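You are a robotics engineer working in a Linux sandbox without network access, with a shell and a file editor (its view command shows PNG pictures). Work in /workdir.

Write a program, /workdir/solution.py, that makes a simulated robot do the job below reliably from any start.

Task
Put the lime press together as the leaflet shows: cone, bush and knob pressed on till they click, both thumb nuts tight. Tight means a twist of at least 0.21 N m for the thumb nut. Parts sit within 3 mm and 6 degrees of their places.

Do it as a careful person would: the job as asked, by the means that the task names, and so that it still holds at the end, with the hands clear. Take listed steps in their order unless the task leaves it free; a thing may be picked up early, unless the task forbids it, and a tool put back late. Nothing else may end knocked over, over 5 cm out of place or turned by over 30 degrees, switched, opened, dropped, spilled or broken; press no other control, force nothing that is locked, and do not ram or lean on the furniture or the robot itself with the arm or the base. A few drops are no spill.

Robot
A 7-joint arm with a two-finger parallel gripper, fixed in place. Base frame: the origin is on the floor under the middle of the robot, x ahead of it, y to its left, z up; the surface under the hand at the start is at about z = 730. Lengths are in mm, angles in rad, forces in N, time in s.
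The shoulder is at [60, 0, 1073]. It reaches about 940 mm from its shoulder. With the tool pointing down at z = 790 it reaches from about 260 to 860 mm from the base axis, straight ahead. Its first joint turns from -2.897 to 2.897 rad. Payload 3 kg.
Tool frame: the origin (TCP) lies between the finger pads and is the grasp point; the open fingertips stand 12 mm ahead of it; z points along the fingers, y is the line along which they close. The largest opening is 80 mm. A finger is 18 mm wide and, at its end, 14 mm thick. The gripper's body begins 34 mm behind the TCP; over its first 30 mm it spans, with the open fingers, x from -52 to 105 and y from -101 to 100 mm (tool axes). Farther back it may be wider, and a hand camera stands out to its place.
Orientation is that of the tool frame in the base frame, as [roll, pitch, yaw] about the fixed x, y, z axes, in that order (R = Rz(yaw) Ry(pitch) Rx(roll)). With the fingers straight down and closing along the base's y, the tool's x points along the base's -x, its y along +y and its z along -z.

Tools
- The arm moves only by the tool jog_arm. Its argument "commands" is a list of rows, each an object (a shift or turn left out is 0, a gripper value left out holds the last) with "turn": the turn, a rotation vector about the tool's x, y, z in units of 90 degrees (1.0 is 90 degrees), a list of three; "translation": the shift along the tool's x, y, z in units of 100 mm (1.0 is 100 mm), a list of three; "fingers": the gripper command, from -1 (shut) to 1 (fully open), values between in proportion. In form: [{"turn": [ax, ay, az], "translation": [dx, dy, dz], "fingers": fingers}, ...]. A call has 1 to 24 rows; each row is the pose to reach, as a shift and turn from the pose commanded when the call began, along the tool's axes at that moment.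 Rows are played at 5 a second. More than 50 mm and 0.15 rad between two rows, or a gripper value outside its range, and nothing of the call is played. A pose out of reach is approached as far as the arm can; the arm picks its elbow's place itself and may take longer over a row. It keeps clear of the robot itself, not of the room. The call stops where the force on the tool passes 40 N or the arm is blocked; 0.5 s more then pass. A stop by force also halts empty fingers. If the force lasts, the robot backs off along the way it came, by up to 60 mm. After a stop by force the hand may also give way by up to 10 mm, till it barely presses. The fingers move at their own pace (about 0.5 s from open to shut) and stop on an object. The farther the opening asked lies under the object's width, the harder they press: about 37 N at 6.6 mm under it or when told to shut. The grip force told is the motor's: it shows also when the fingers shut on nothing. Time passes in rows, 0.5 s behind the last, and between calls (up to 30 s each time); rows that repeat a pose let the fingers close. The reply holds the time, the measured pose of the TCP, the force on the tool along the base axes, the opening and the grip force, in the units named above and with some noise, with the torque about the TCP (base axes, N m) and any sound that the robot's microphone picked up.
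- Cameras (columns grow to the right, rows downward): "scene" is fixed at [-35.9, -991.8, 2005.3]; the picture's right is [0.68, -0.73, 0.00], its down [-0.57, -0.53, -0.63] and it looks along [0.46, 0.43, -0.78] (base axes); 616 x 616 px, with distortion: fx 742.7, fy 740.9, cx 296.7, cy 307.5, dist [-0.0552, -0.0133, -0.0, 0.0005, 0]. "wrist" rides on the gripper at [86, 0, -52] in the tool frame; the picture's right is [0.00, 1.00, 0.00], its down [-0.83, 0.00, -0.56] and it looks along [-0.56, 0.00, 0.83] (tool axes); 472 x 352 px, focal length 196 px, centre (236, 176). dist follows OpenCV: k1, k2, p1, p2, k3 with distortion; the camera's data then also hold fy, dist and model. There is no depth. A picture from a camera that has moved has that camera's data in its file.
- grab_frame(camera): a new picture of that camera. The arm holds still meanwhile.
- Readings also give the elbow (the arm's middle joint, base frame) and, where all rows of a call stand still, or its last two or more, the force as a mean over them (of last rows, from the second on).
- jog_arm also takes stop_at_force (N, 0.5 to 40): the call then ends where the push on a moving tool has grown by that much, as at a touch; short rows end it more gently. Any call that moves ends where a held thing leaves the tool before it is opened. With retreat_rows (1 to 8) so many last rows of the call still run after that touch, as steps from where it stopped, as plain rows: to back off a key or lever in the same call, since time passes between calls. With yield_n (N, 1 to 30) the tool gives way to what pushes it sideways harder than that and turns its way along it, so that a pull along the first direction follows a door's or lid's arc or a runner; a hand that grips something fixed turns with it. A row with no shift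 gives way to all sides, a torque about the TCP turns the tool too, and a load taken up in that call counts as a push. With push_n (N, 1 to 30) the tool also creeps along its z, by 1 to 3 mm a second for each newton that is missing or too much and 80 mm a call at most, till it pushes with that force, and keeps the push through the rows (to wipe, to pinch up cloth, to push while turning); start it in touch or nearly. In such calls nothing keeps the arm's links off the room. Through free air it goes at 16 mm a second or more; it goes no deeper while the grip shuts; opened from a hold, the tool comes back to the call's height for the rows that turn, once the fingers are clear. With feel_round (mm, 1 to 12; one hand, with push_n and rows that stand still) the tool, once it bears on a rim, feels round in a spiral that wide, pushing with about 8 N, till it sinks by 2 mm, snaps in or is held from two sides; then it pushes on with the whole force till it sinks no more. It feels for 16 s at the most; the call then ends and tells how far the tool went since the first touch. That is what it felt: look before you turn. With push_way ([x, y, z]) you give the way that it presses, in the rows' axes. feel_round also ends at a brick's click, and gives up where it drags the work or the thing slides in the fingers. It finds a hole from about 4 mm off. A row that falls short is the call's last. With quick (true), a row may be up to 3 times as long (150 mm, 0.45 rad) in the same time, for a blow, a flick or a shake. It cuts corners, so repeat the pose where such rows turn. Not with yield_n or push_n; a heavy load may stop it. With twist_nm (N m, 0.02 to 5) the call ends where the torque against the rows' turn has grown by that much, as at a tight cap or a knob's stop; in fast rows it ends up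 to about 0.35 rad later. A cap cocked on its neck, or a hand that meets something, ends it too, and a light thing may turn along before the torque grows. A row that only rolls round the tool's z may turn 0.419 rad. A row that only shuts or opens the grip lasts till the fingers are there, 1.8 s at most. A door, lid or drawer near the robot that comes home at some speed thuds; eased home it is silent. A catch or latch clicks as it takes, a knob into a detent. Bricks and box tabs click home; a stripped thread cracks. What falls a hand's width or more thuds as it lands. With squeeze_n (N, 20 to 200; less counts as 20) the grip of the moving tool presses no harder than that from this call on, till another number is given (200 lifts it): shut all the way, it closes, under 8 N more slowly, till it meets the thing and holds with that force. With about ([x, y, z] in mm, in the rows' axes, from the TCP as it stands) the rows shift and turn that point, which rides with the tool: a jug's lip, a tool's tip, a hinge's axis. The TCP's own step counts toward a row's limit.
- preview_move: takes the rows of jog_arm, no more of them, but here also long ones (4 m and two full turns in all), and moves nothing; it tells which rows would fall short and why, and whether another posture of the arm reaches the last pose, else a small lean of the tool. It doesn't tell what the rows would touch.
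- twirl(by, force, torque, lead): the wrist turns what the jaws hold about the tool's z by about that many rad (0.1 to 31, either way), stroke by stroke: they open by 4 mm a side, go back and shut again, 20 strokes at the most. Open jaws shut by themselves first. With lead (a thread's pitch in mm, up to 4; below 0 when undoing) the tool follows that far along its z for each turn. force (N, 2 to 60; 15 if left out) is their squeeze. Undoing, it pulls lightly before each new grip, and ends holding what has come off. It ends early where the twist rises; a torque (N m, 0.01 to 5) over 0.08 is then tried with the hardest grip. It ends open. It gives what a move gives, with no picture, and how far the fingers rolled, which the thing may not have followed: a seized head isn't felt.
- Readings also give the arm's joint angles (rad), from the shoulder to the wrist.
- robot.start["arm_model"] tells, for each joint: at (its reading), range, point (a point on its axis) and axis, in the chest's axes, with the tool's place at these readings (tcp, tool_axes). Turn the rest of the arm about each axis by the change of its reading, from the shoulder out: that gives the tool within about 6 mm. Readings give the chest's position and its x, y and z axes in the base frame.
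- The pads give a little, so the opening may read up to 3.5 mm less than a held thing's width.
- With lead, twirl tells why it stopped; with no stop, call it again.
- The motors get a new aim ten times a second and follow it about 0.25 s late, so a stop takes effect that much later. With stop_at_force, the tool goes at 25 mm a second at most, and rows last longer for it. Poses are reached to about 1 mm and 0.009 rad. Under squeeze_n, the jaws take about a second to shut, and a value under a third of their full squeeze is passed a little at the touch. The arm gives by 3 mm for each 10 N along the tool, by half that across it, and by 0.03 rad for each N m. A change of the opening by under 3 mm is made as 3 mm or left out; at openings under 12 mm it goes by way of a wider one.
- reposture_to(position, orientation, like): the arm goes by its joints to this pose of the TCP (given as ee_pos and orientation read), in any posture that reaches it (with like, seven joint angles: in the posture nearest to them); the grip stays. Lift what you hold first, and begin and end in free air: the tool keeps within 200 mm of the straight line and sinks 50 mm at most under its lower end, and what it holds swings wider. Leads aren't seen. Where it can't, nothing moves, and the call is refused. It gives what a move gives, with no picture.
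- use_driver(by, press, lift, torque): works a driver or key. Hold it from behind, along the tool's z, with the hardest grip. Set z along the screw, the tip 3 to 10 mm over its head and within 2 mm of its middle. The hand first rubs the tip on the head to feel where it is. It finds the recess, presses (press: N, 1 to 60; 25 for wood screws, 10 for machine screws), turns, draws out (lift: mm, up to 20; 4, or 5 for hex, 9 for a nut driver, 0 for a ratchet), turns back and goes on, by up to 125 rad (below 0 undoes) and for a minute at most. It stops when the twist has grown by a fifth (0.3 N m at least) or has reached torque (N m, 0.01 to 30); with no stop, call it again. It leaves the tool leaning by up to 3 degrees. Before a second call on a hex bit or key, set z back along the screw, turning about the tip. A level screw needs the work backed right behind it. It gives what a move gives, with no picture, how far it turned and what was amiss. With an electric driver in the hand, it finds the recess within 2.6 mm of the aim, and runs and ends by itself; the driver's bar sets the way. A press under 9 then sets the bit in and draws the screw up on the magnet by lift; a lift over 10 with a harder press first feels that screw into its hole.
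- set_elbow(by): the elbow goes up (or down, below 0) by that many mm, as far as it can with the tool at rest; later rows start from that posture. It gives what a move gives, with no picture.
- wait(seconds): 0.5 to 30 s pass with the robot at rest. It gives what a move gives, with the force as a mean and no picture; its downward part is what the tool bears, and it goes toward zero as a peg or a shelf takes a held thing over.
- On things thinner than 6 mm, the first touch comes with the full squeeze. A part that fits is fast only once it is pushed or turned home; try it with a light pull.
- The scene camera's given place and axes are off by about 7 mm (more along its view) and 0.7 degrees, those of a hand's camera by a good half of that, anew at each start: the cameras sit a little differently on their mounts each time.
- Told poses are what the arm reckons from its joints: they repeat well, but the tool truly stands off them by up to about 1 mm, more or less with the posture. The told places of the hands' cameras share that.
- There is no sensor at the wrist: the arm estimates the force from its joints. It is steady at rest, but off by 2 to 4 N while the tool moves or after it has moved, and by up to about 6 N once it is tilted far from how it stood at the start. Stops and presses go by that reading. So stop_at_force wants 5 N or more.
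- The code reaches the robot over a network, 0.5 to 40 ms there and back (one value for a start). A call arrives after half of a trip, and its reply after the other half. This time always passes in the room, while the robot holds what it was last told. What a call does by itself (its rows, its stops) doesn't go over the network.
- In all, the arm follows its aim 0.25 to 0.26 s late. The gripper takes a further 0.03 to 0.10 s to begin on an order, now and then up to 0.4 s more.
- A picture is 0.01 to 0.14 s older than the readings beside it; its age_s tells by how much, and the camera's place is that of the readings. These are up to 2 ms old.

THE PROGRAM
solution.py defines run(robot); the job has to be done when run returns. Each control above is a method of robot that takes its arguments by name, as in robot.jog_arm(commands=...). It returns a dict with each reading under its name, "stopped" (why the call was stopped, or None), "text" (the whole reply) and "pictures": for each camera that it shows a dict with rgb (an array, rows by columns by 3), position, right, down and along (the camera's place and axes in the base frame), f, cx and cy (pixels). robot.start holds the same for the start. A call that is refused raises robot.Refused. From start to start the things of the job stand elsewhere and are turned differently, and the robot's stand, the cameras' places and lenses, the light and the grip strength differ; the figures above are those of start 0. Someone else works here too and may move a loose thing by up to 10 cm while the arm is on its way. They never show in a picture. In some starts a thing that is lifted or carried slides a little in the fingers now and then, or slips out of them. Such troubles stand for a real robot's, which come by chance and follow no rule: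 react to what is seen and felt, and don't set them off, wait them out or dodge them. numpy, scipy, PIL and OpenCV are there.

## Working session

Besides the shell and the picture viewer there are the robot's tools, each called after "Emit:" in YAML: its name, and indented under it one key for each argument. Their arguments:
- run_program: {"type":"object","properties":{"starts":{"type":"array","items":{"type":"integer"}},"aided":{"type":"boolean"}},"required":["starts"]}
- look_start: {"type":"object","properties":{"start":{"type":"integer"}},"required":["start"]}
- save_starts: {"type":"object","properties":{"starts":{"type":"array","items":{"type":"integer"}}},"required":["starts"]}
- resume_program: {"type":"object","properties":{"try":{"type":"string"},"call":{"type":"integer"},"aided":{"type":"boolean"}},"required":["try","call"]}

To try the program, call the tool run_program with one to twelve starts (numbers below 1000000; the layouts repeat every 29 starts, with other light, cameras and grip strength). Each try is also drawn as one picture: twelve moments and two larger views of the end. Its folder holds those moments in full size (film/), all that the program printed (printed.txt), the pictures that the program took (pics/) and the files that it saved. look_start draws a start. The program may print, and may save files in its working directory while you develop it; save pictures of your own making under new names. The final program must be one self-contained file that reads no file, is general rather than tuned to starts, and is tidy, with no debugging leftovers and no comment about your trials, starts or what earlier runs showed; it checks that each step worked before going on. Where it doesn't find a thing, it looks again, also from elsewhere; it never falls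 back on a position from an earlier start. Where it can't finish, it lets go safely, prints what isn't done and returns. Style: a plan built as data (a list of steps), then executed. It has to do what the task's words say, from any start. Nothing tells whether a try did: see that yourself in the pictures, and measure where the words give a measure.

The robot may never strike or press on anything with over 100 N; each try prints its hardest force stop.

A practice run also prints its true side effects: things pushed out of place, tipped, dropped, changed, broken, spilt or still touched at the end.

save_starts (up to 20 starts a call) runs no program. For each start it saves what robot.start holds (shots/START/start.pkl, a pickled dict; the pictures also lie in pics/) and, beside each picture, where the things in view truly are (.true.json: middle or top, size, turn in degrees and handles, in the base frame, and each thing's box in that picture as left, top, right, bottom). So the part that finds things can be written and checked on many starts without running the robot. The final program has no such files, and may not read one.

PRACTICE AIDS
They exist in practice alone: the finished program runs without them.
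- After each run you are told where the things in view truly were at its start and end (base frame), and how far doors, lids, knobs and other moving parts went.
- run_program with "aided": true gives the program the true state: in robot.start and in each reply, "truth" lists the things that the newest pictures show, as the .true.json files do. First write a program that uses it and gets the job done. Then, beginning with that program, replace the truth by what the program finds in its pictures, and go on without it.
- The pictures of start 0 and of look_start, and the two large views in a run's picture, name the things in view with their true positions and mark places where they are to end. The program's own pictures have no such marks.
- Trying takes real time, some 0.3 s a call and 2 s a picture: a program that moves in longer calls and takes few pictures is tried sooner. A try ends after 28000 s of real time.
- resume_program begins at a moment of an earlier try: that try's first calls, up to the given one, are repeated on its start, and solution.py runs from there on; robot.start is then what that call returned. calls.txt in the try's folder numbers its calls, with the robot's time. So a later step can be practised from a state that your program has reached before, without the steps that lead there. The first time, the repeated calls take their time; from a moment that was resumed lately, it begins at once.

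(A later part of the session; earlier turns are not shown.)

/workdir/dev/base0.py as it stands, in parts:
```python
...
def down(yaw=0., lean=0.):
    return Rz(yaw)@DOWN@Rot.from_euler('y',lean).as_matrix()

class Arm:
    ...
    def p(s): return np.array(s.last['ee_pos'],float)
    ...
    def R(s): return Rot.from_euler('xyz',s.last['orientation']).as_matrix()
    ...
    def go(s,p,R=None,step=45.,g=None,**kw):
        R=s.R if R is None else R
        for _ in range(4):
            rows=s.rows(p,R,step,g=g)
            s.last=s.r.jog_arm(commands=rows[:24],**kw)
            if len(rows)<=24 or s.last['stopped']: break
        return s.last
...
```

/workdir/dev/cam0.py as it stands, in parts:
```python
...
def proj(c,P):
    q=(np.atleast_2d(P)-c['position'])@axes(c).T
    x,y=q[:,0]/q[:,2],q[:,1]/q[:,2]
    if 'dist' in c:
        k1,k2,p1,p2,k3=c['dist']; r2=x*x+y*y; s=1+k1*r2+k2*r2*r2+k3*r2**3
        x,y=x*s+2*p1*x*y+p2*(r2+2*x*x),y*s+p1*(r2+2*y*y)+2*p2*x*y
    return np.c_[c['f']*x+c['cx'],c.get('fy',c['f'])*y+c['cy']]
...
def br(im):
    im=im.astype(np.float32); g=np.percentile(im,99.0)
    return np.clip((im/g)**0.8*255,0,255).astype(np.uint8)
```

View /workdir/v/a.png

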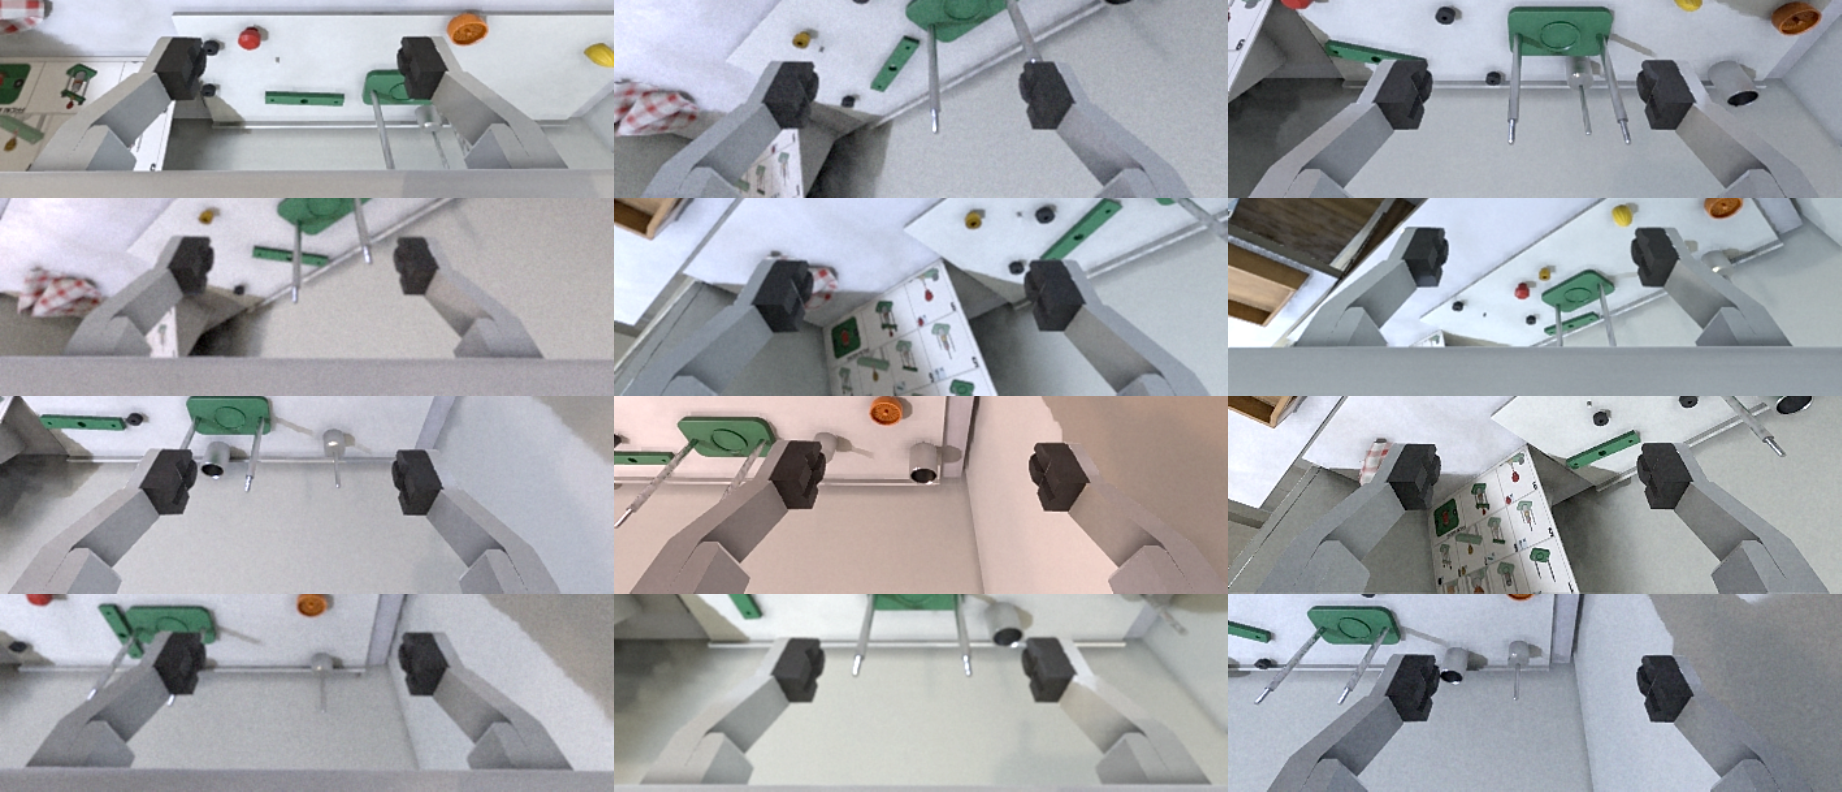

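View /workdir/v/b.png

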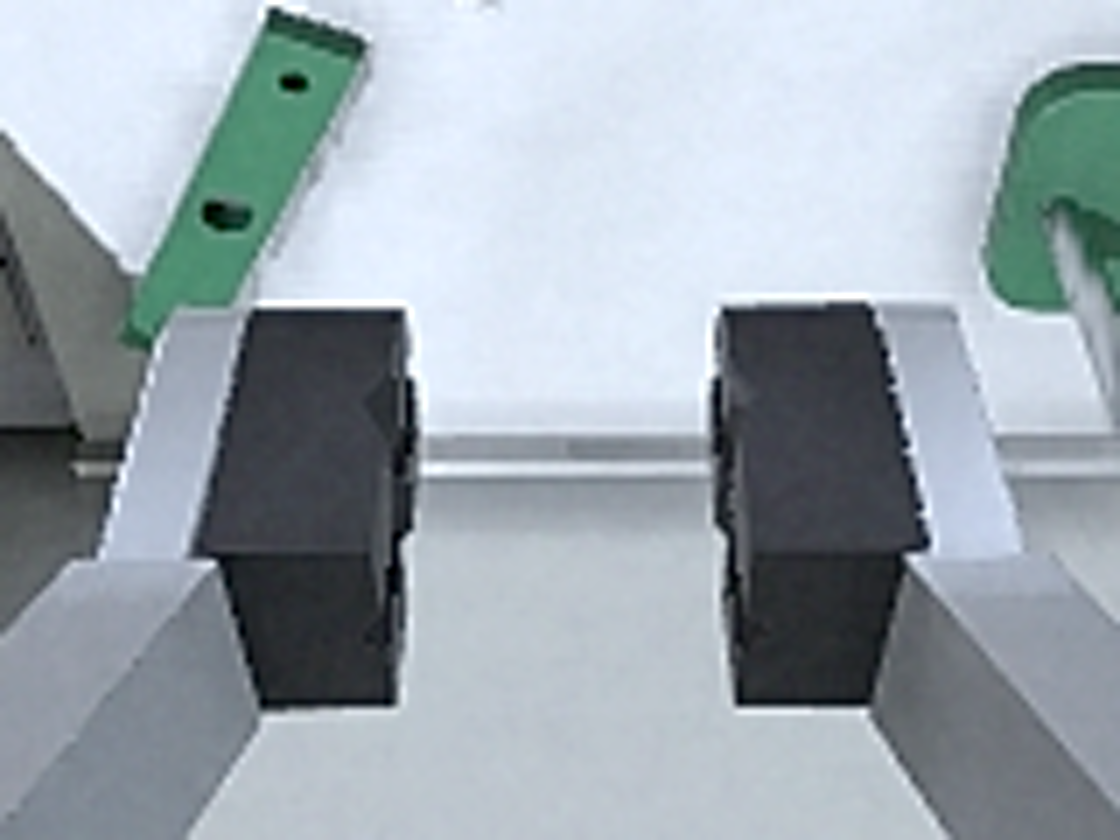

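```bash
cd /workdir; cat > dev/log0.py <<'E'
LOG=[]
def snap(a,tag,cam='wrist'):
    r=a.r.grab_frame(camera=cam)
    LOG.append(dict(tag=tag,pic=r['pictures'][cam],truth=r.get('truth'),p=a.p,R=a.R,gap=a.last['finger_gap'],q=a.last['joint angles']))
    return r
def dump(): pickle.dump(LOG,open('log.pkl','wb'))
def st(r): return f"t={r['clock']} p={r['ee_pos']} o={r['orientation']} F={r['contact_force']} T={r['ft_torque']} gap={r['finger_gap']} gf={r['grasp_force']} stop={r['stopped']} "+' | '.join(l for l in r['text'].split('\n') if l.split(':')[0] not in ('clock','ee_pos','orientation','contact_force','ft_torque','finger_gap','grasp_force','joint angles','elbow','chest position','chest axes',"joints allow a turn about the tool's z of"))
E
cat > dev/e3.py <<'E'
def run(robot):
    a=Arm(robot)
    T={}
    for t in robot.start['truth']: T.setdefault(t['name'],[]).append(np.array(t['centre']))
    a.go([600,0,1000],down())
    for i in range(3):
        a.last=robot.jog_arm(commands=[{}]); print('zero',st(a.last))
    for i in range(3):
        a.last=robot.wait(seconds=0.5); print('wait',st(a.last))
    for s in (1,-1):
      for i in range(5):
        a.last=robot.jog_arm(commands=[dict(translation=[-0.003*s,0.003*s,0])]); print('small',st(a.last))
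    for i in range(4):
        a.go([620,20,980],down()); print('conv',st(a.last))
    S=np.array([682,0,0])
    for yaw,dx,dy,z in ((0,-40,0,960),(0,-60,0,1030),(0,10,0,945),(0.8,0,0,960),(1.57,0,0,960),(1.57,0,-40,1010),(-0.8,0,0,960),(-1.57,0,0,960),(-1.57,-30,40,1010),(0,-100,100,960),(0,-100,-100,960)):
        a.go([a.p[0],a.p[1],max(z,a.p[2])])
        a.go(S+[dx,dy,z],down(yaw)); a.last=robot.wait(seconds=0.5); snap(a,'stand')
    a.go([600,0,1000],down())
    for name,top in (('cross bar',754),('guide bush',763),('push knob',773),('thumb nut',759),('pip sieve',766),('ribbed cone',778),('steel juice cup',802),('plunger',867)):
        c=T[name][0]
        a.go([c[0],c[1],1000],down())
        for dx,z in ((50,top+25),(0,top+25),(0,top-6),(-45,top+20)):
            if name=='plunger' and dx==50: dx=20
            if name=='cross bar': z=max(z,775)
            if name=='thumb nut' and dx==50: continue
            if name=='ribbed cone' and dx==50: continue
            if z>a.p[2]: a.go([a.p[0],a.p[1],z])
            a.go([c[0]+dx,c[1],z],down()); a.last=robot.wait(seconds=0.5); snap(a,name)
            if a.last['stopped']: print(name,st(a.last))
        a.go([a.p[0],a.p[1],1000],down())
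    # wall
    a.go([700,-200,1000],down(0,0.9))
    print(st(a.last), a.R[:,2])
    a.last=robot.jog_arm(commands=[dict(fingers=-1)])
    a.go([800,-200,1000])
    a.go([900,-200,1000],step=5,stop_at_force=6); print('wall',st(a.last))
    a.go([700,-200,1000])
    dump()
E
cat dev/base0.py dev/log0.py dev/e3.py > solution.py; python3 -c "
exec(open('dev/base0.py').read()); print(down(0,0.9)[:,2])"
```

```text
[-0.78332691  0.         -0.62160997]
```

```bash
cd /workdir; sed -i "s/Rot.from_euler('y',lean)/Rot.from_euler('y',-lean)/" dev/base0.py; cat dev/base0.py dev/log0.py dev/e3.py > solution.py
```

```text
(no output)
```

Emit:
run_program:
  starts: [13]
  aided: true

```text
start 13: the program ran to its end; ended at 160 s after 185 calls; force stops 1, the hardest at 40 N; side effects: none; picture: runs/006_start13/film.png
truly, at the start (base frame, mm): steel juice cup middle [698.0, 226.0, 772.0], turned 148.0 degrees; pip sieve middle [488.0, 30.0, 754.0], turned -144.0 degrees; plunger middle [682.0, 360.0, 804.0], turned 157.0 degrees; cross bar middle [723.0, -197.0, 748.0], turned -32.0 degrees; ribbed cone middle [615.0, 254.0, 760.0], turned -25.0 degrees; guide bush middle [544.0, -124.0, 752.0], turned 105.0 degrees; thumb nut middle [620.0, 119.0, 750.0], turned -54.0 degrees; thumb nut middle [704.0, -348.0, 750.0], turned -168.0 degrees; push knob middle [567.0, -315.0, 757.0], turned -115.0 degrees; press stand middle [682.0, 0.0, 829.0], turned -90.0 degrees; white board middle [662.0, 0.0, 742.0], turned -90.0 degrees
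truly, at the end (base frame, mm): steel juice cup middle [698.0, 226.0, 772.0], turned 148.0 degrees; pip sieve middle [488.0, 30.0, 754.0], turned -144.0 degrees; plunger middle [682.0, 360.0, 804.0], turned 157.0 degrees; cross bar middle [723.0, -197.0, 748.0], turned -32.0 degrees; ribbed cone middle [615.0, 254.0, 760.0], turned -25.0 degrees; guide bush middle [544.0, -124.0, 752.0], turned 105.0 degrees; thumb nut middle [620.0, 119.0, 750.0], turned -54.0 degrees; thumb nut middle [704.0, -348.0, 750.0], turned -168.0 degrees; push knob middle [567.0, -315.0, 757.0], turned -115.0 degrees; press stand middle [682.0, 0.0, 829.0], turned -90.0 degrees; white board middle [662.0, 0.0, 742.0], turned -90.0 degrees
, 1.5] T=[-0.43, 0.02, 0.11] gap=79.9 gf=0.0 stop=None mean force: [-0.05, 2.09, 1.43]
small t=7.3 p=[600.2, -0.2, 999.9] o=[-3.141, 0.0, 3.14] F=[0.0, 2.1, 1.3] T=[-0.43, 0.02, 0.12] gap=79.9 gf=0.1 stop=None 
small t=8.0 p=[600.9, 0.7, 999.9] o=[-3.141, 0.0, 3.14] F=[-0.2, 1.5, 0.8] T=[-0.38, 0.02, 0.15] gap=79.9 gf=0.1 stop=None 
small t=8.7 p=[600.8, 0.6, 999.9] o=[-3.141, 0.0, 3.14] F=[-0.3, 1.5, 0.9] T=[-0.39, 0.02, 0.16] gap=79.9 gf=0.0 stop=None 
small t=9.4 p=[601.5, 1.3, 999.7] o=[-3.141, 0.0, 3.14] F=[0.0, 1.5, 1.1] T=[-0.3, 0.14, -0.01] gap=79.9 gf=0.0 stop=None 
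small t=10.1 p=[601.4, 1.3, 999.7] o=[-3.141, 0.0, 3.14] F=[0.0, 1.7, 1.1] T=[-0.33, 0.13, 0.0] gap=79.9 gf=0.0 stop=None 
small t=10.8 p=[601.5, 1.3, 999.7] o=[-3.141, 0.0, 3.14] F=[0.0, 1.7, 1.1] T=[-0.33, 0.15, 0.01] gap=79.9 gf=0.0 stop=None 
small t=11.5 p=[600.8, 0.7, 999.5] o=[-3.141, 0.0, 3.14] F=[1.4, 1.7, 1.4] T=[-0.45, 0.29, -0.07] gap=79.9 gf=0.0 stop=None 
small t=12.2 p=[600.9, 0.7, 999.6] o=[-3.141, 0.0, 3.14] F=[1.4, 1.7, 1.5] T=[-0.44, 0.29, -0.07] gap=79.9 gf=0.0 stop=None 
small t=12.9 p=[600.9, 0.7, 999.5] o=[-3.141, 0.0, 3.14] F=[1.4, 1.8, 1.4] T=[-0.44, 0.28, -0.06] gap=79.9 gf=0.1 stop=None 
small t=13.7 p=[600.2, -0.2, 999.5] o=[-3.141, 0.0, 3.14] F=[1.4, 1.7, 1.2] T=[-0.41, 0.33, -0.08] gap=79.9 gf=0.2 stop=None 
conv t=14.4 p=[619.9, 20.5, 980.5] o=[-3.141, -0.002, 3.14] F=[0.7, -0.1, -0.1] T=[-0.04, -0.07, -0.13] gap=79.9 gf=0.2 stop=None 
conv t=15.1 p=[619.6, 20.2, 980.1] o=[-3.141, 0.0, 3.14] F=[1.1, 0.5, 0.2] T=[-0.21, 0.04, -0.06] gap=79.9 gf=0.1 stop=None 
conv t=15.8 p=[620.3, 19.5, 980.1] o=[3.141, 0.0, -3.135] F=[0.8, 1.3, 0.7] T=[-0.23, 0.11, -0.07] gap=79.9 gf=0.1 stop=None 
conv t=16.5 p=[620.3, 19.5, 980.1] o=[3.141, 0.0, 3.14] F=[0.9, 1.3, 0.6] T=[-0.28, 0.08, -0.11] gap=79.9 gf=0.0 stop=None 
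t=153.4 p=[698.9, -202.2, 999.1] o=[3.14, 0.904, 3.135] F=[-0.1, 0.3, 0.9] T=[0.17, -0.12, -0.06] gap=79.9 gf=0.0 stop=None stops so far: 1, the hardest at 40 N [ 0.7857995  -0.00358789 -0.61847091]
wall t=159.2 p=[844.7, -198.7, 1000.1] o=[3.14, 0.906, 3.138] F=[-4.9, 1.9, 1.5] T=[-0.24, -0.11, -0.31] gap=0.0 gf=28.2 stop=stopped in row 12: the force on the tool changed by as much as was asked; the commanded pose now lies on the row's line, as far along as the tool got stops so far: 1, the hardest at 40 N | stopped in row 12: the force on the tool changed by as much as was asked; the commanded pose now lies on the row's line, as far along as the tool got
```

```bash
cd /workdir; ls runs runs/006*; head -c 3500 runs/006*/printed.txt
```

```text
runs:
002_start1
004_start13
005_start12
006_start13

runs/006_start13:
calls.txt
film
film.png
log.pkl
pics
printed.txt
solution.py
zero t=2.2 p=[600.2, -0.2, 999.8] o=[-3.141, 0.0, 3.14] F=[0.0, 2.1, 1.4] T=[-0.43, 0.03, 0.11] gap=79.9 gf=0.1 stop=None mean force: [-0.05, 2.1, 1.24]
zero t=2.9 p=[600.2, -0.2, 999.9] o=[-3.141, 0.0, 3.14] F=[0.0, 2.0, 1.3] T=[-0.43, 0.02, 0.12] gap=79.9 gf=0.1 stop=None mean force: [-0.02, 2.06, 1.44]
zero t=3.6 p=[600.2, -0.2, 999.9] o=[-3.141, 0.0, 3.14] F=[-0.1, 2.1, 1.4] T=[-0.43, 0.02, 0.11] gap=79.9 gf=0.1 stop=None mean force: [-0.01, 2.05, 1.43]
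wait t=4.6 p=[600.2, -0.2, 999.9] o=[-3.141, 0.0, 3.14] F=[-0.1, 2.1, 1.4] T=[-0.42, 0.01, 0.11] gap=79.9 gf=0.1 stop=None mean force: [-0.01, 2.07, 1.44]
wait t=5.6 p=[600.2, -0.2, 999.9] o=[-3.141, 0.0, 3.14] F=[0.0, 2.1, 1.5] T=[-0.43, 0.03, 0.13] gap=79.9 gf=0.0 stop=None mean force: [-0.04, 2.08, 1.44]
wait t=6.6 p=[600.2, -0.2, 999.9] o=[-3.141, 0.0, 3.14] F=[-0.1, 2.1, 1.5] T=[-0.43, 0.02, 0.11] gap=79.9 gf=0.0 stop=None mean force: [-0.05, 2.09, 1.43]
small t=7.3 p=[600.2, -0.2, 999.9] o=[-3.141, 0.0, 3.14] F=[0.0, 2.1, 1.3] T=[-0.43, 0.02, 0.12] gap=79.9 gf=0.1 stop=None 
small t=8.0 p=[600.9, 0.7, 999.9] o=[-3.141, 0.0, 3.14] F=[-0.2, 1.5, 0.8] T=[-0.38, 0.02, 0.15] gap=79.9 gf=0.1 stop=None 
small t=8.7 p=[600.8, 0.6, 999.9] o=[-3.141, 0.0, 3.14] F=[-0.3, 1.5, 0.9] T=[-0.39, 0.02, 0.16] gap=79.9 gf=0.0 stop=None 
small t=9.4 p=[601.5, 1.3, 999.7] o=[-3.141, 0.0, 3.14] F=[0.0, 1.5, 1.1] T=[-0.3, 0.14, -0.01] gap=79.9 gf=0.0 stop=None 
small t=10.1 p=[601.4, 1.3, 999.7] o=[-3.141, 0.0, 3.14] F=[0.0, 1.7, 1.1] T=[-0.33, 0.13, 0.0] gap=79.9 gf=0.0 stop=None 
small t=10.8 p=[601.5, 1.3, 999.7] o=[-3.141, 0.0, 3.14] F=[0.0, 1.7, 1.1] T=[-0.33, 0.15, 0.01] gap=79.9 gf=0.0 stop=None 
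small t=11.5 p=[600.8, 0.7, 999.5] o=[-3.141, 0.0, 3.14] F=[1.4, 1.7, 1.4] T=[-0.45, 0.29, -0.07] gap=79.9 gf=0.0 stop=None 
small t=12.2 p=[600.9, 0.7, 999.6] o=[-3.141, 0.0, 3.14] F=[1.4, 1.7, 1.5] T=[-0.44, 0.29, -0.07] gap=79.9 gf=0.0 stop=None 
small t=12.9 p=[600.9, 0.7, 999.5] o=[-3.141, 0.0, 3.14] F=[1.4, 1.8, 1.4] T=[-0.44, 0.28, -0.06] gap=79.9 gf=0.1 stop=None 
small t=13.7 p=[600.2, -0.2, 999.5] o=[-3.141, 0.0, 3.14] F=[1.4, 1.7, 1.2] T=[-0.41, 0.33, -0.08] gap=79.9 gf=0.2 stop=None 
conv t=14.4 p=[619.9, 20.5, 980.5] o=[-3.141, -0.002, 3.14] F=[0.7, -0.1, -0.1] T=[-0.04, -0.07, -0.13] gap=79.9 gf=0.2 stop=None 
conv t=15.1 p=[619.6, 20.2, 980.1] o=[-3.141, 0.0, 3.14] F=[1.1, 0.5, 0.2] T=[-0.21, 0.04, -0.06] gap=79.9 gf=0.1 stop=None 
conv t=15.8 p=[620.3, 19.5, 980.1] o=[3.141, 0.0, -3.135] F=[0.8, 1.3, 0.7] T=[-0.23, 0.11, -0.07] gap=79.9 gf=0.1 stop=None 
conv t=16.5 p=[620.3, 19.5, 980.1] o=[3.141, 0.0, 3.14] F=[0.9, 1.3, 0.6] T=[-0.28, 0.08, -0.11] gap=79.9 gf=0.0 stop=None 
t=153.4 p=[698.9, -202.2, 999.1] o=[3.14, 0.904, 3.135] F=[-0.1, 0.3, 0.9] T=[0.17, -0.12, -0.06] gap=79.9 gf=0.0 stop=None stops so far: 1, the hardest at 40 N [ 0.7857995  -0.00358789 -0.61847091]
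wall t=159.2 p=[844.7, -198.7, 1000.1] o=[3.14, 0.906, 3.138] F=[-4.9, 1.9, 1.5] T=[-0.24, -0.11, -0.31] gap=0.0 gf=28.2 stop=stopped in row 12: the force on the tool changed by as much as was asked; the commanded pose now lies on the row's line, as far along as the tool got stops so far: 1, the hardest at 40 N | stopped in row 12: the force on the tool changed by as much as was asked; the commanded pose now lies on the row's line, as far along as the tool got
```

```bash
cd /workdir; grep -n -i -E "stop|force" runs/006*/calls.txt | head; cat > /tmp/m.py <<'E'
exec(open('/workdir/dev/cam0.py').read())
L=pickle.load(open('runs/006_start13/log.pkl','rb'))
ims=[]
for i,e in enumerate(L):
    c=e['pic'];R=e['R']
    print(i,e['tag'],e['p'],np.round(R.T@(c['position']-e['p']),1),np.round(R.T@c['along'],4),np.round(R.T@c['right'],4),c['age_s'])
    im=br(c['rgb'])[:,:,::-1].copy(); cv2.putText(im,str(i),(5,20),0,0.7,(0,0,255),2); ims.append(im)
cv2.imwrite('v/a.png',np.vstack([np.hstack(ims[i:i+4]) for i in range(0,12,4)]))
E
python3 /tmp/m.py
```

```text
0 stand [6.414e+02 1.000e-01 9.597e+02] [ 86.7   0.3 -51.6] [-0.5611 -0.0013  0.8278] [-9.e-04  1.e+00  1.e-03] 0.031
1 stand [ 6.2230e+02 -2.0000e-01  1.0295e+03] [ 86.6   0.5 -51.5] [-0.5609 -0.0012  0.828 ] [-7.e-04  1.e+00  9.e-04] 0.04
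2 stand [6.923e+02 5.000e-01 9.457e+02] [ 86.7   0.3 -51.8] [-0.561  -0.0011  0.8278] [-9.e-04  1.e+00  7.e-04] 0.038
3 stand [681.8   0.  959.7] [ 86.7   0.3 -51.3] [-5.617e-01  8.000e-04  8.274e-01] [ 8.e-04  1.e+00 -6.e-04] 0.038
4 stand [6.822e+02 1.000e-01 9.606e+02] [ 86.5   0.2 -51.2] [-5.622e-01 -5.000e-04  8.270e-01] [-2.e-04  1.e+00  5.e-04] 0.037
5 stand [ 682.6  -39.3 1009.3] [ 86.2   0.4 -51.6] [-5.624e-01 -2.000e-04  8.269e-01] [-6.e-04  1.e+00 -1.e-04] 0.043
6 stand [6.814e+02 2.000e-01 9.603e+02] [ 87.3  -0.1 -51.3] [-0.5626 -0.0021  0.8268] [-9.0e-04  1.0e+00  1.8e-03] 0.051
7 stand [ 6.826e+02 -1.000e-01  9.599e+02] [ 87.3  -0.2 -51.4] [-0.5631 -0.0025  0.8264] [-0.0018  1.      0.0019] 0.04
8 stand [ 651.6   40.1 1010.5] [ 87.2   0.1 -51.3] [-0.5631 -0.0012  0.8264] [-1.1e-03  1.0e+00  7.0e-04] 0.049
9 stand [582.3 100.4 960.6] [ 86.9   0.6 -51.4] [-5.611e-01 -7.000e-04  8.277e-01] [-2.e-04  1.e+00  7.e-04] 0.049
10 stand [581.3 -99.8 958.6] [ 86.9   0.3 -51.6] [-0.562  -0.0013  0.8272] [-0.0011  1.      0.001 ] 0.048
11 cross bar [ 773.9 -196.9  780. ] [ 87.1   0.5 -51.1] [-5.623e-01 -4.000e-04  8.270e-01] [-8.e-04  1.e+00 -1.e-04] 0.025
12 cross bar [ 722.9 -196.5  778.9] [ 86.8   0.5 -51.7] [-5.612e-01 -5.000e-04  8.277e-01] [2.e-04 1.e+00 7.e-04] 0.046
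13 cross bar [ 722.9 -197.1  775.1] [ 87.    0.5 -51.5] [-0.5613 -0.0017  0.8275] [-9.0e-04  1.0e+00  1.4e-03] 0.044
14 cross bar [ 677.7 -197.5  774.9] [ 86.7   0.7 -51.4] [-0.5605 -0.0017  0.8281] [-0.0015  1.      0.0012] 0.022
15 guide bush [ 592.9 -124.4  787.8] [ 86.7   0.6 -51.7] [-0.5609 -0.001   0.8279] [-3.0e-04  1.0e+00  1.1e-03] 0.033
16 guide bush [ 544.4 -124.   789.2] [ 87.    0.6 -51.2] [-5.624e-01 -8.000e-04  8.269e-01] [1.0e-04 1.0e+00 1.2e-03] 0.032
17 guide bush [ 543.6 -124.4  756.6] [ 86.9   0.6 -51.4] [-0.5607 -0.0009  0.828 ] [1.0e-04 1.0e+00 1.1e-03] 0.053
18 guide bush [ 499.5 -124.3  783.7] [ 87.    0.4 -51.3] [-0.5624 -0.0009  0.8269] [-0.      1.      0.0011] 0.041
19 push knob [ 617.1 -315.7  798.8] [ 87.    0.5 -51.5] [-0.5607 -0.0012  0.8281] [-1.2e-03  1.0e+00  6.0e-04] 0.052
20 push knob [ 567.3 -315.3  798. ] [ 86.9   0.3 -51.6] [-5.611e-01  2.000e-04  8.278e-01] [6.e-04 1.e+00 1.e-04] 0.04
21 push knob [ 567.1 -314.6  767.1] [ 86.8   0.5 -51.5] [-5.616e-01 -8.000e-04  8.275e-01] [1.0e-04 1.0e+00 1.1e-03] 0.038
22 push knob [ 522.2 -315.2  793.2] [ 87.2   0.8 -51.5] [-0.562  -0.0012  0.8271] [-5.0e-04  1.0e+00  1.1e-03] 0.037
23 thumb nut [619.6 120.7 784.5] [ 86.9   0.7 -51.1] [-0.5613 -0.0017  0.8276] [-0.0018  1.      0.001 ] 0.039
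24 thumb nut [619.1 119.6 767.9] [ 86.7   0.4 -51.5] [-5.615e-01 -2.000e-04  8.275e-01] [-0.e+00  1.e+00  2.e-04] 0.047
25 thumb nut [575.3 118.6 779.5] [ 86.9   0.5 -51.5] [-0.5614 -0.0018  0.8276] [-2.e-03  1.e+00  9.e-04] 0.022
26 pip sieve [538.2  28.1 791.2] [ 86.8   0.6 -51.5] [-0.5624 -0.0014  0.8269] [-1.3e-03  1.0e+00  9.0e-04] 0.033
27 pip sieve [488.7  30.3 791.4] [ 86.9   0.7 -51.1] [-0.5625 -0.0021  0.8268] [-6.0e-04  1.0e+00  2.1e-03] 0.044
28 pip sieve [487.4  30.4 759.6] [ 87.    0.4 -51.4] [-5.608e-01  2.000e-04  8.280e-01] [3.e-04 1.e+00 1.e-04] 0.032
29 pip sieve [443.4  30.2 786.7] [ 87.1   0.7 -51.3] [-0.5614 -0.0013  0.8276] [-1.9e-03  1.0e+00  3.0e-04] 0.031
30 ribbed cone [615.1 254.6 803.1] [ 86.9   0.6 -51.3] [-0.5612 -0.0017  0.8276] [-3.0e-04  1.0e+00  1.9e-03] 0.043
31 ribbed cone [614.6 254.2 772.3] [ 86.9   0.4 -51.4] [-5.617e-01 -2.000e-04  8.274e-01] [-9.e-04  1.e+00 -5.e-04] 0.047
32 ribbed cone [570.4 253.6 798.1] [ 86.8   0.6 -51.1] [-0.5619 -0.0016  0.8272] [-3.0e-04  1.0e+00  1.7e-03] 0.046
33 steel juice cup [748.1 226.3 827.1] [ 86.7   0.5 -51.2] [-0.5614 -0.0014  0.8276] [-4.0e-04  1.0e+00  1.4e-03] 0.03
34 steel juice cup [698.4 225.9 826.7] [ 86.9   0.6 -51.6] [-0.5615 -0.0018  0.8274] [-0.0018  1.      0.0011] 0.051
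35 steel juice cup [697.5 225.9 796.5] [ 86.8   0.3 -51.3] [-0.5618 -0.0012  0.8272] [-1.4e-03  1.0e+00  5.0e-04] 0.039
36 steel juice cup [653.9 226.1 822.5] [ 87.    0.6 -51.6] [-0.5618 -0.0014  0.8273] [-1.4e-03  1.0e+00  7.0e-04] 0.037
37 plunger [703.  360.1 892.9] [ 86.9   0.3 -51.2] [-5.610e-01  2.000e-04  8.279e-01] [-0.e+00  1.e+00 -2.e-04] 0.054
38 plunger [681.2 359.5 891.4] [ 86.8   0.6 -51.4] [-5.607e-01  1.000e-04  8.281e-01] [2.e-04 1.e+00 0.e+00] 0.042
39 plunger [682.  361.2 861.8] [ 87.    0.2 -51.3] [-5.620e-01  5.000e-04  8.271e-01] [ 3.e-04  1.e+00 -4.e-04] 0.024
40 plunger [637.5 359.5 886.7] [ 87.    0.4 -51.2] [-5.608e-01  1.000e-04  8.279e-01] [3.e-04 1.e+00 3.e-04] 0.029
```

View /workdir/v/a.png

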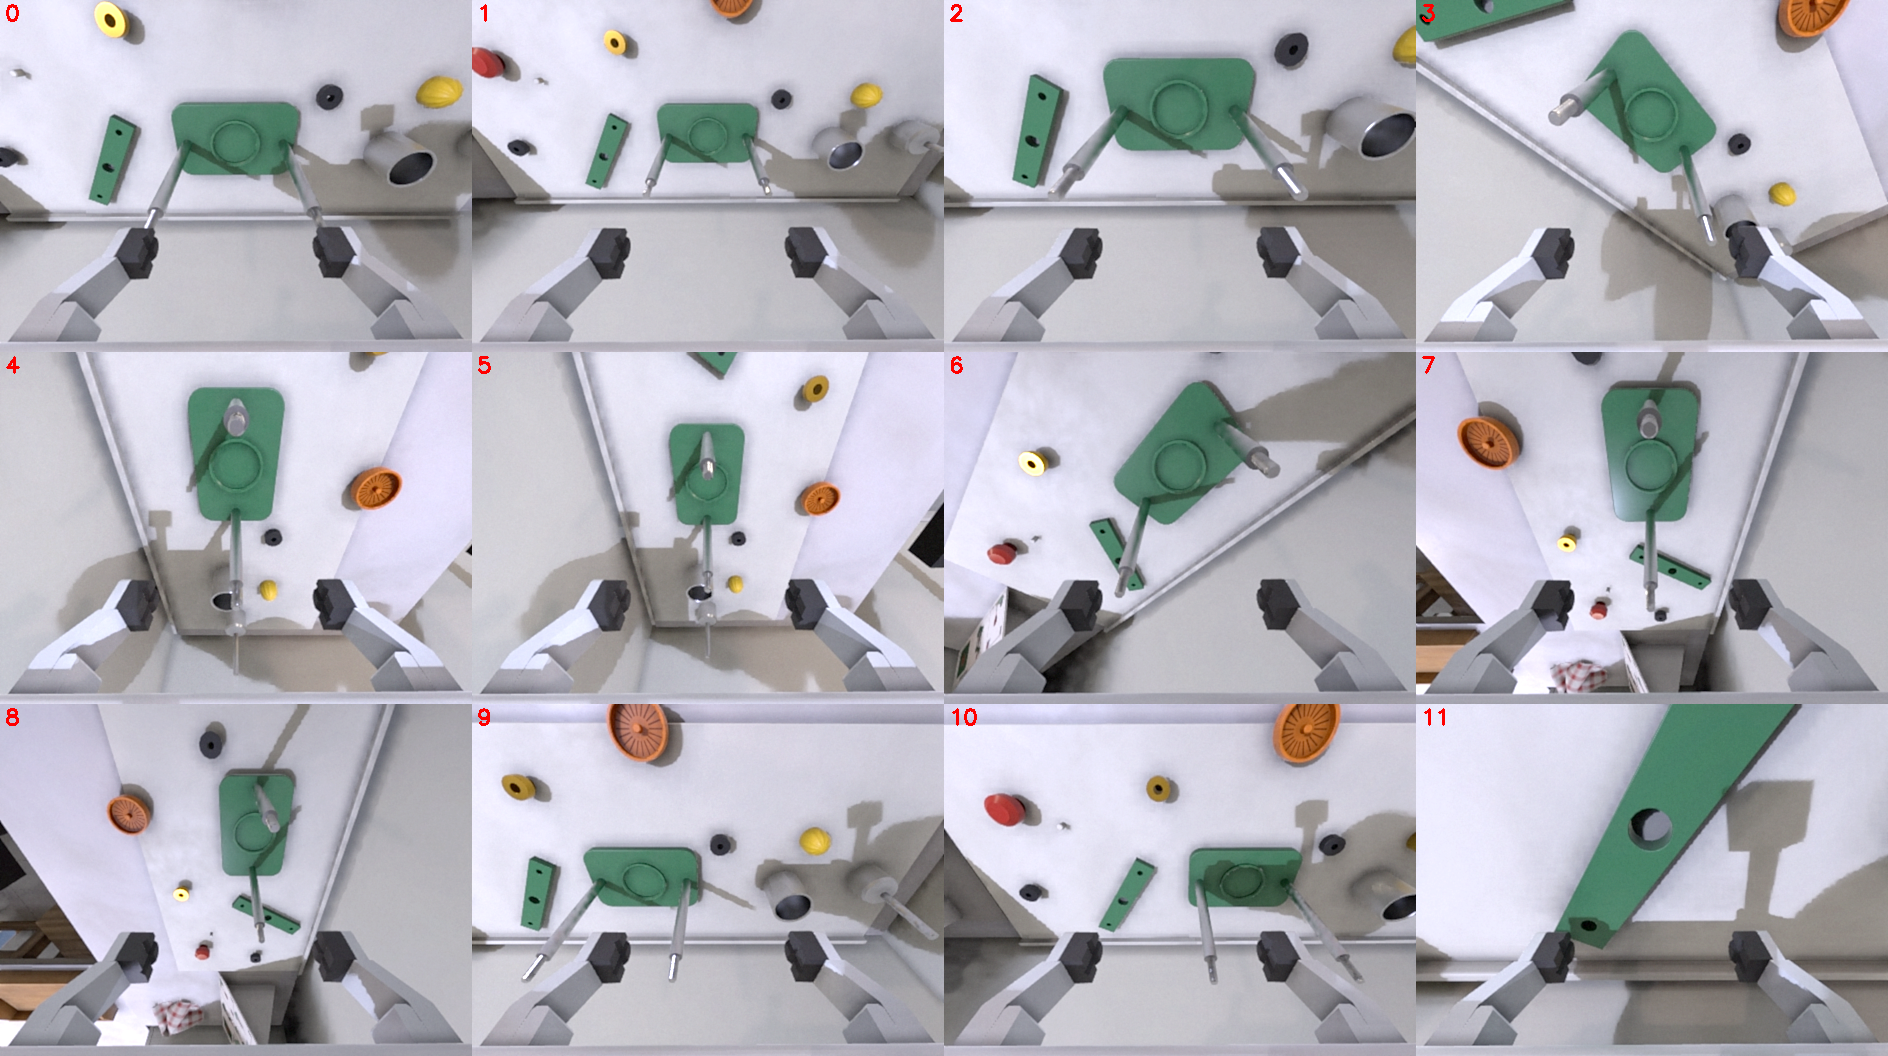

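```bash
cd /workdir; cat > /tmp/m.py <<'E'
exec(open('/workdir/dev/cam0.py').read())
L=pickle.load(open('runs/006_start13/log.pkl','rb'))
C={'guide bush':(544,-124,752),'push knob':(567,-315,757),'thumb nut':(620,119,750),'pip sieve':(488,30,754),'ribbed cone':(615,254,760),'steel juice cup':(698,226,772),'plunger':(682,360,804)}
ims=[]
for i in (15,17,18,19,21,22,23,24,26,28,29,31):
    e=L[i];c=e['pic']; u,v=proj(c,C[e['tag']])[0].astype(int)
    h=45 if 'sieve' not in e['tag'] else 75
    im=cv2.getRectSubPix(br(c['rgb'])[:,:,::-1].copy(),(2*h,2*h),(float(u),float(v)))
    im=cv2.resize(im,(450,450),interpolation=cv2.INTER_CUBIC); cv2.putText(im,str(i),(5,20),0,0.7,(0,0,255),2); ims.append(im)
cv2.imwrite('v/a.png',np.vstack([np.hstack(ims[i:i+4]) for i in range(0,12,4)]))
E
python3 /tmp/m.py
```

```text
(no output)
```

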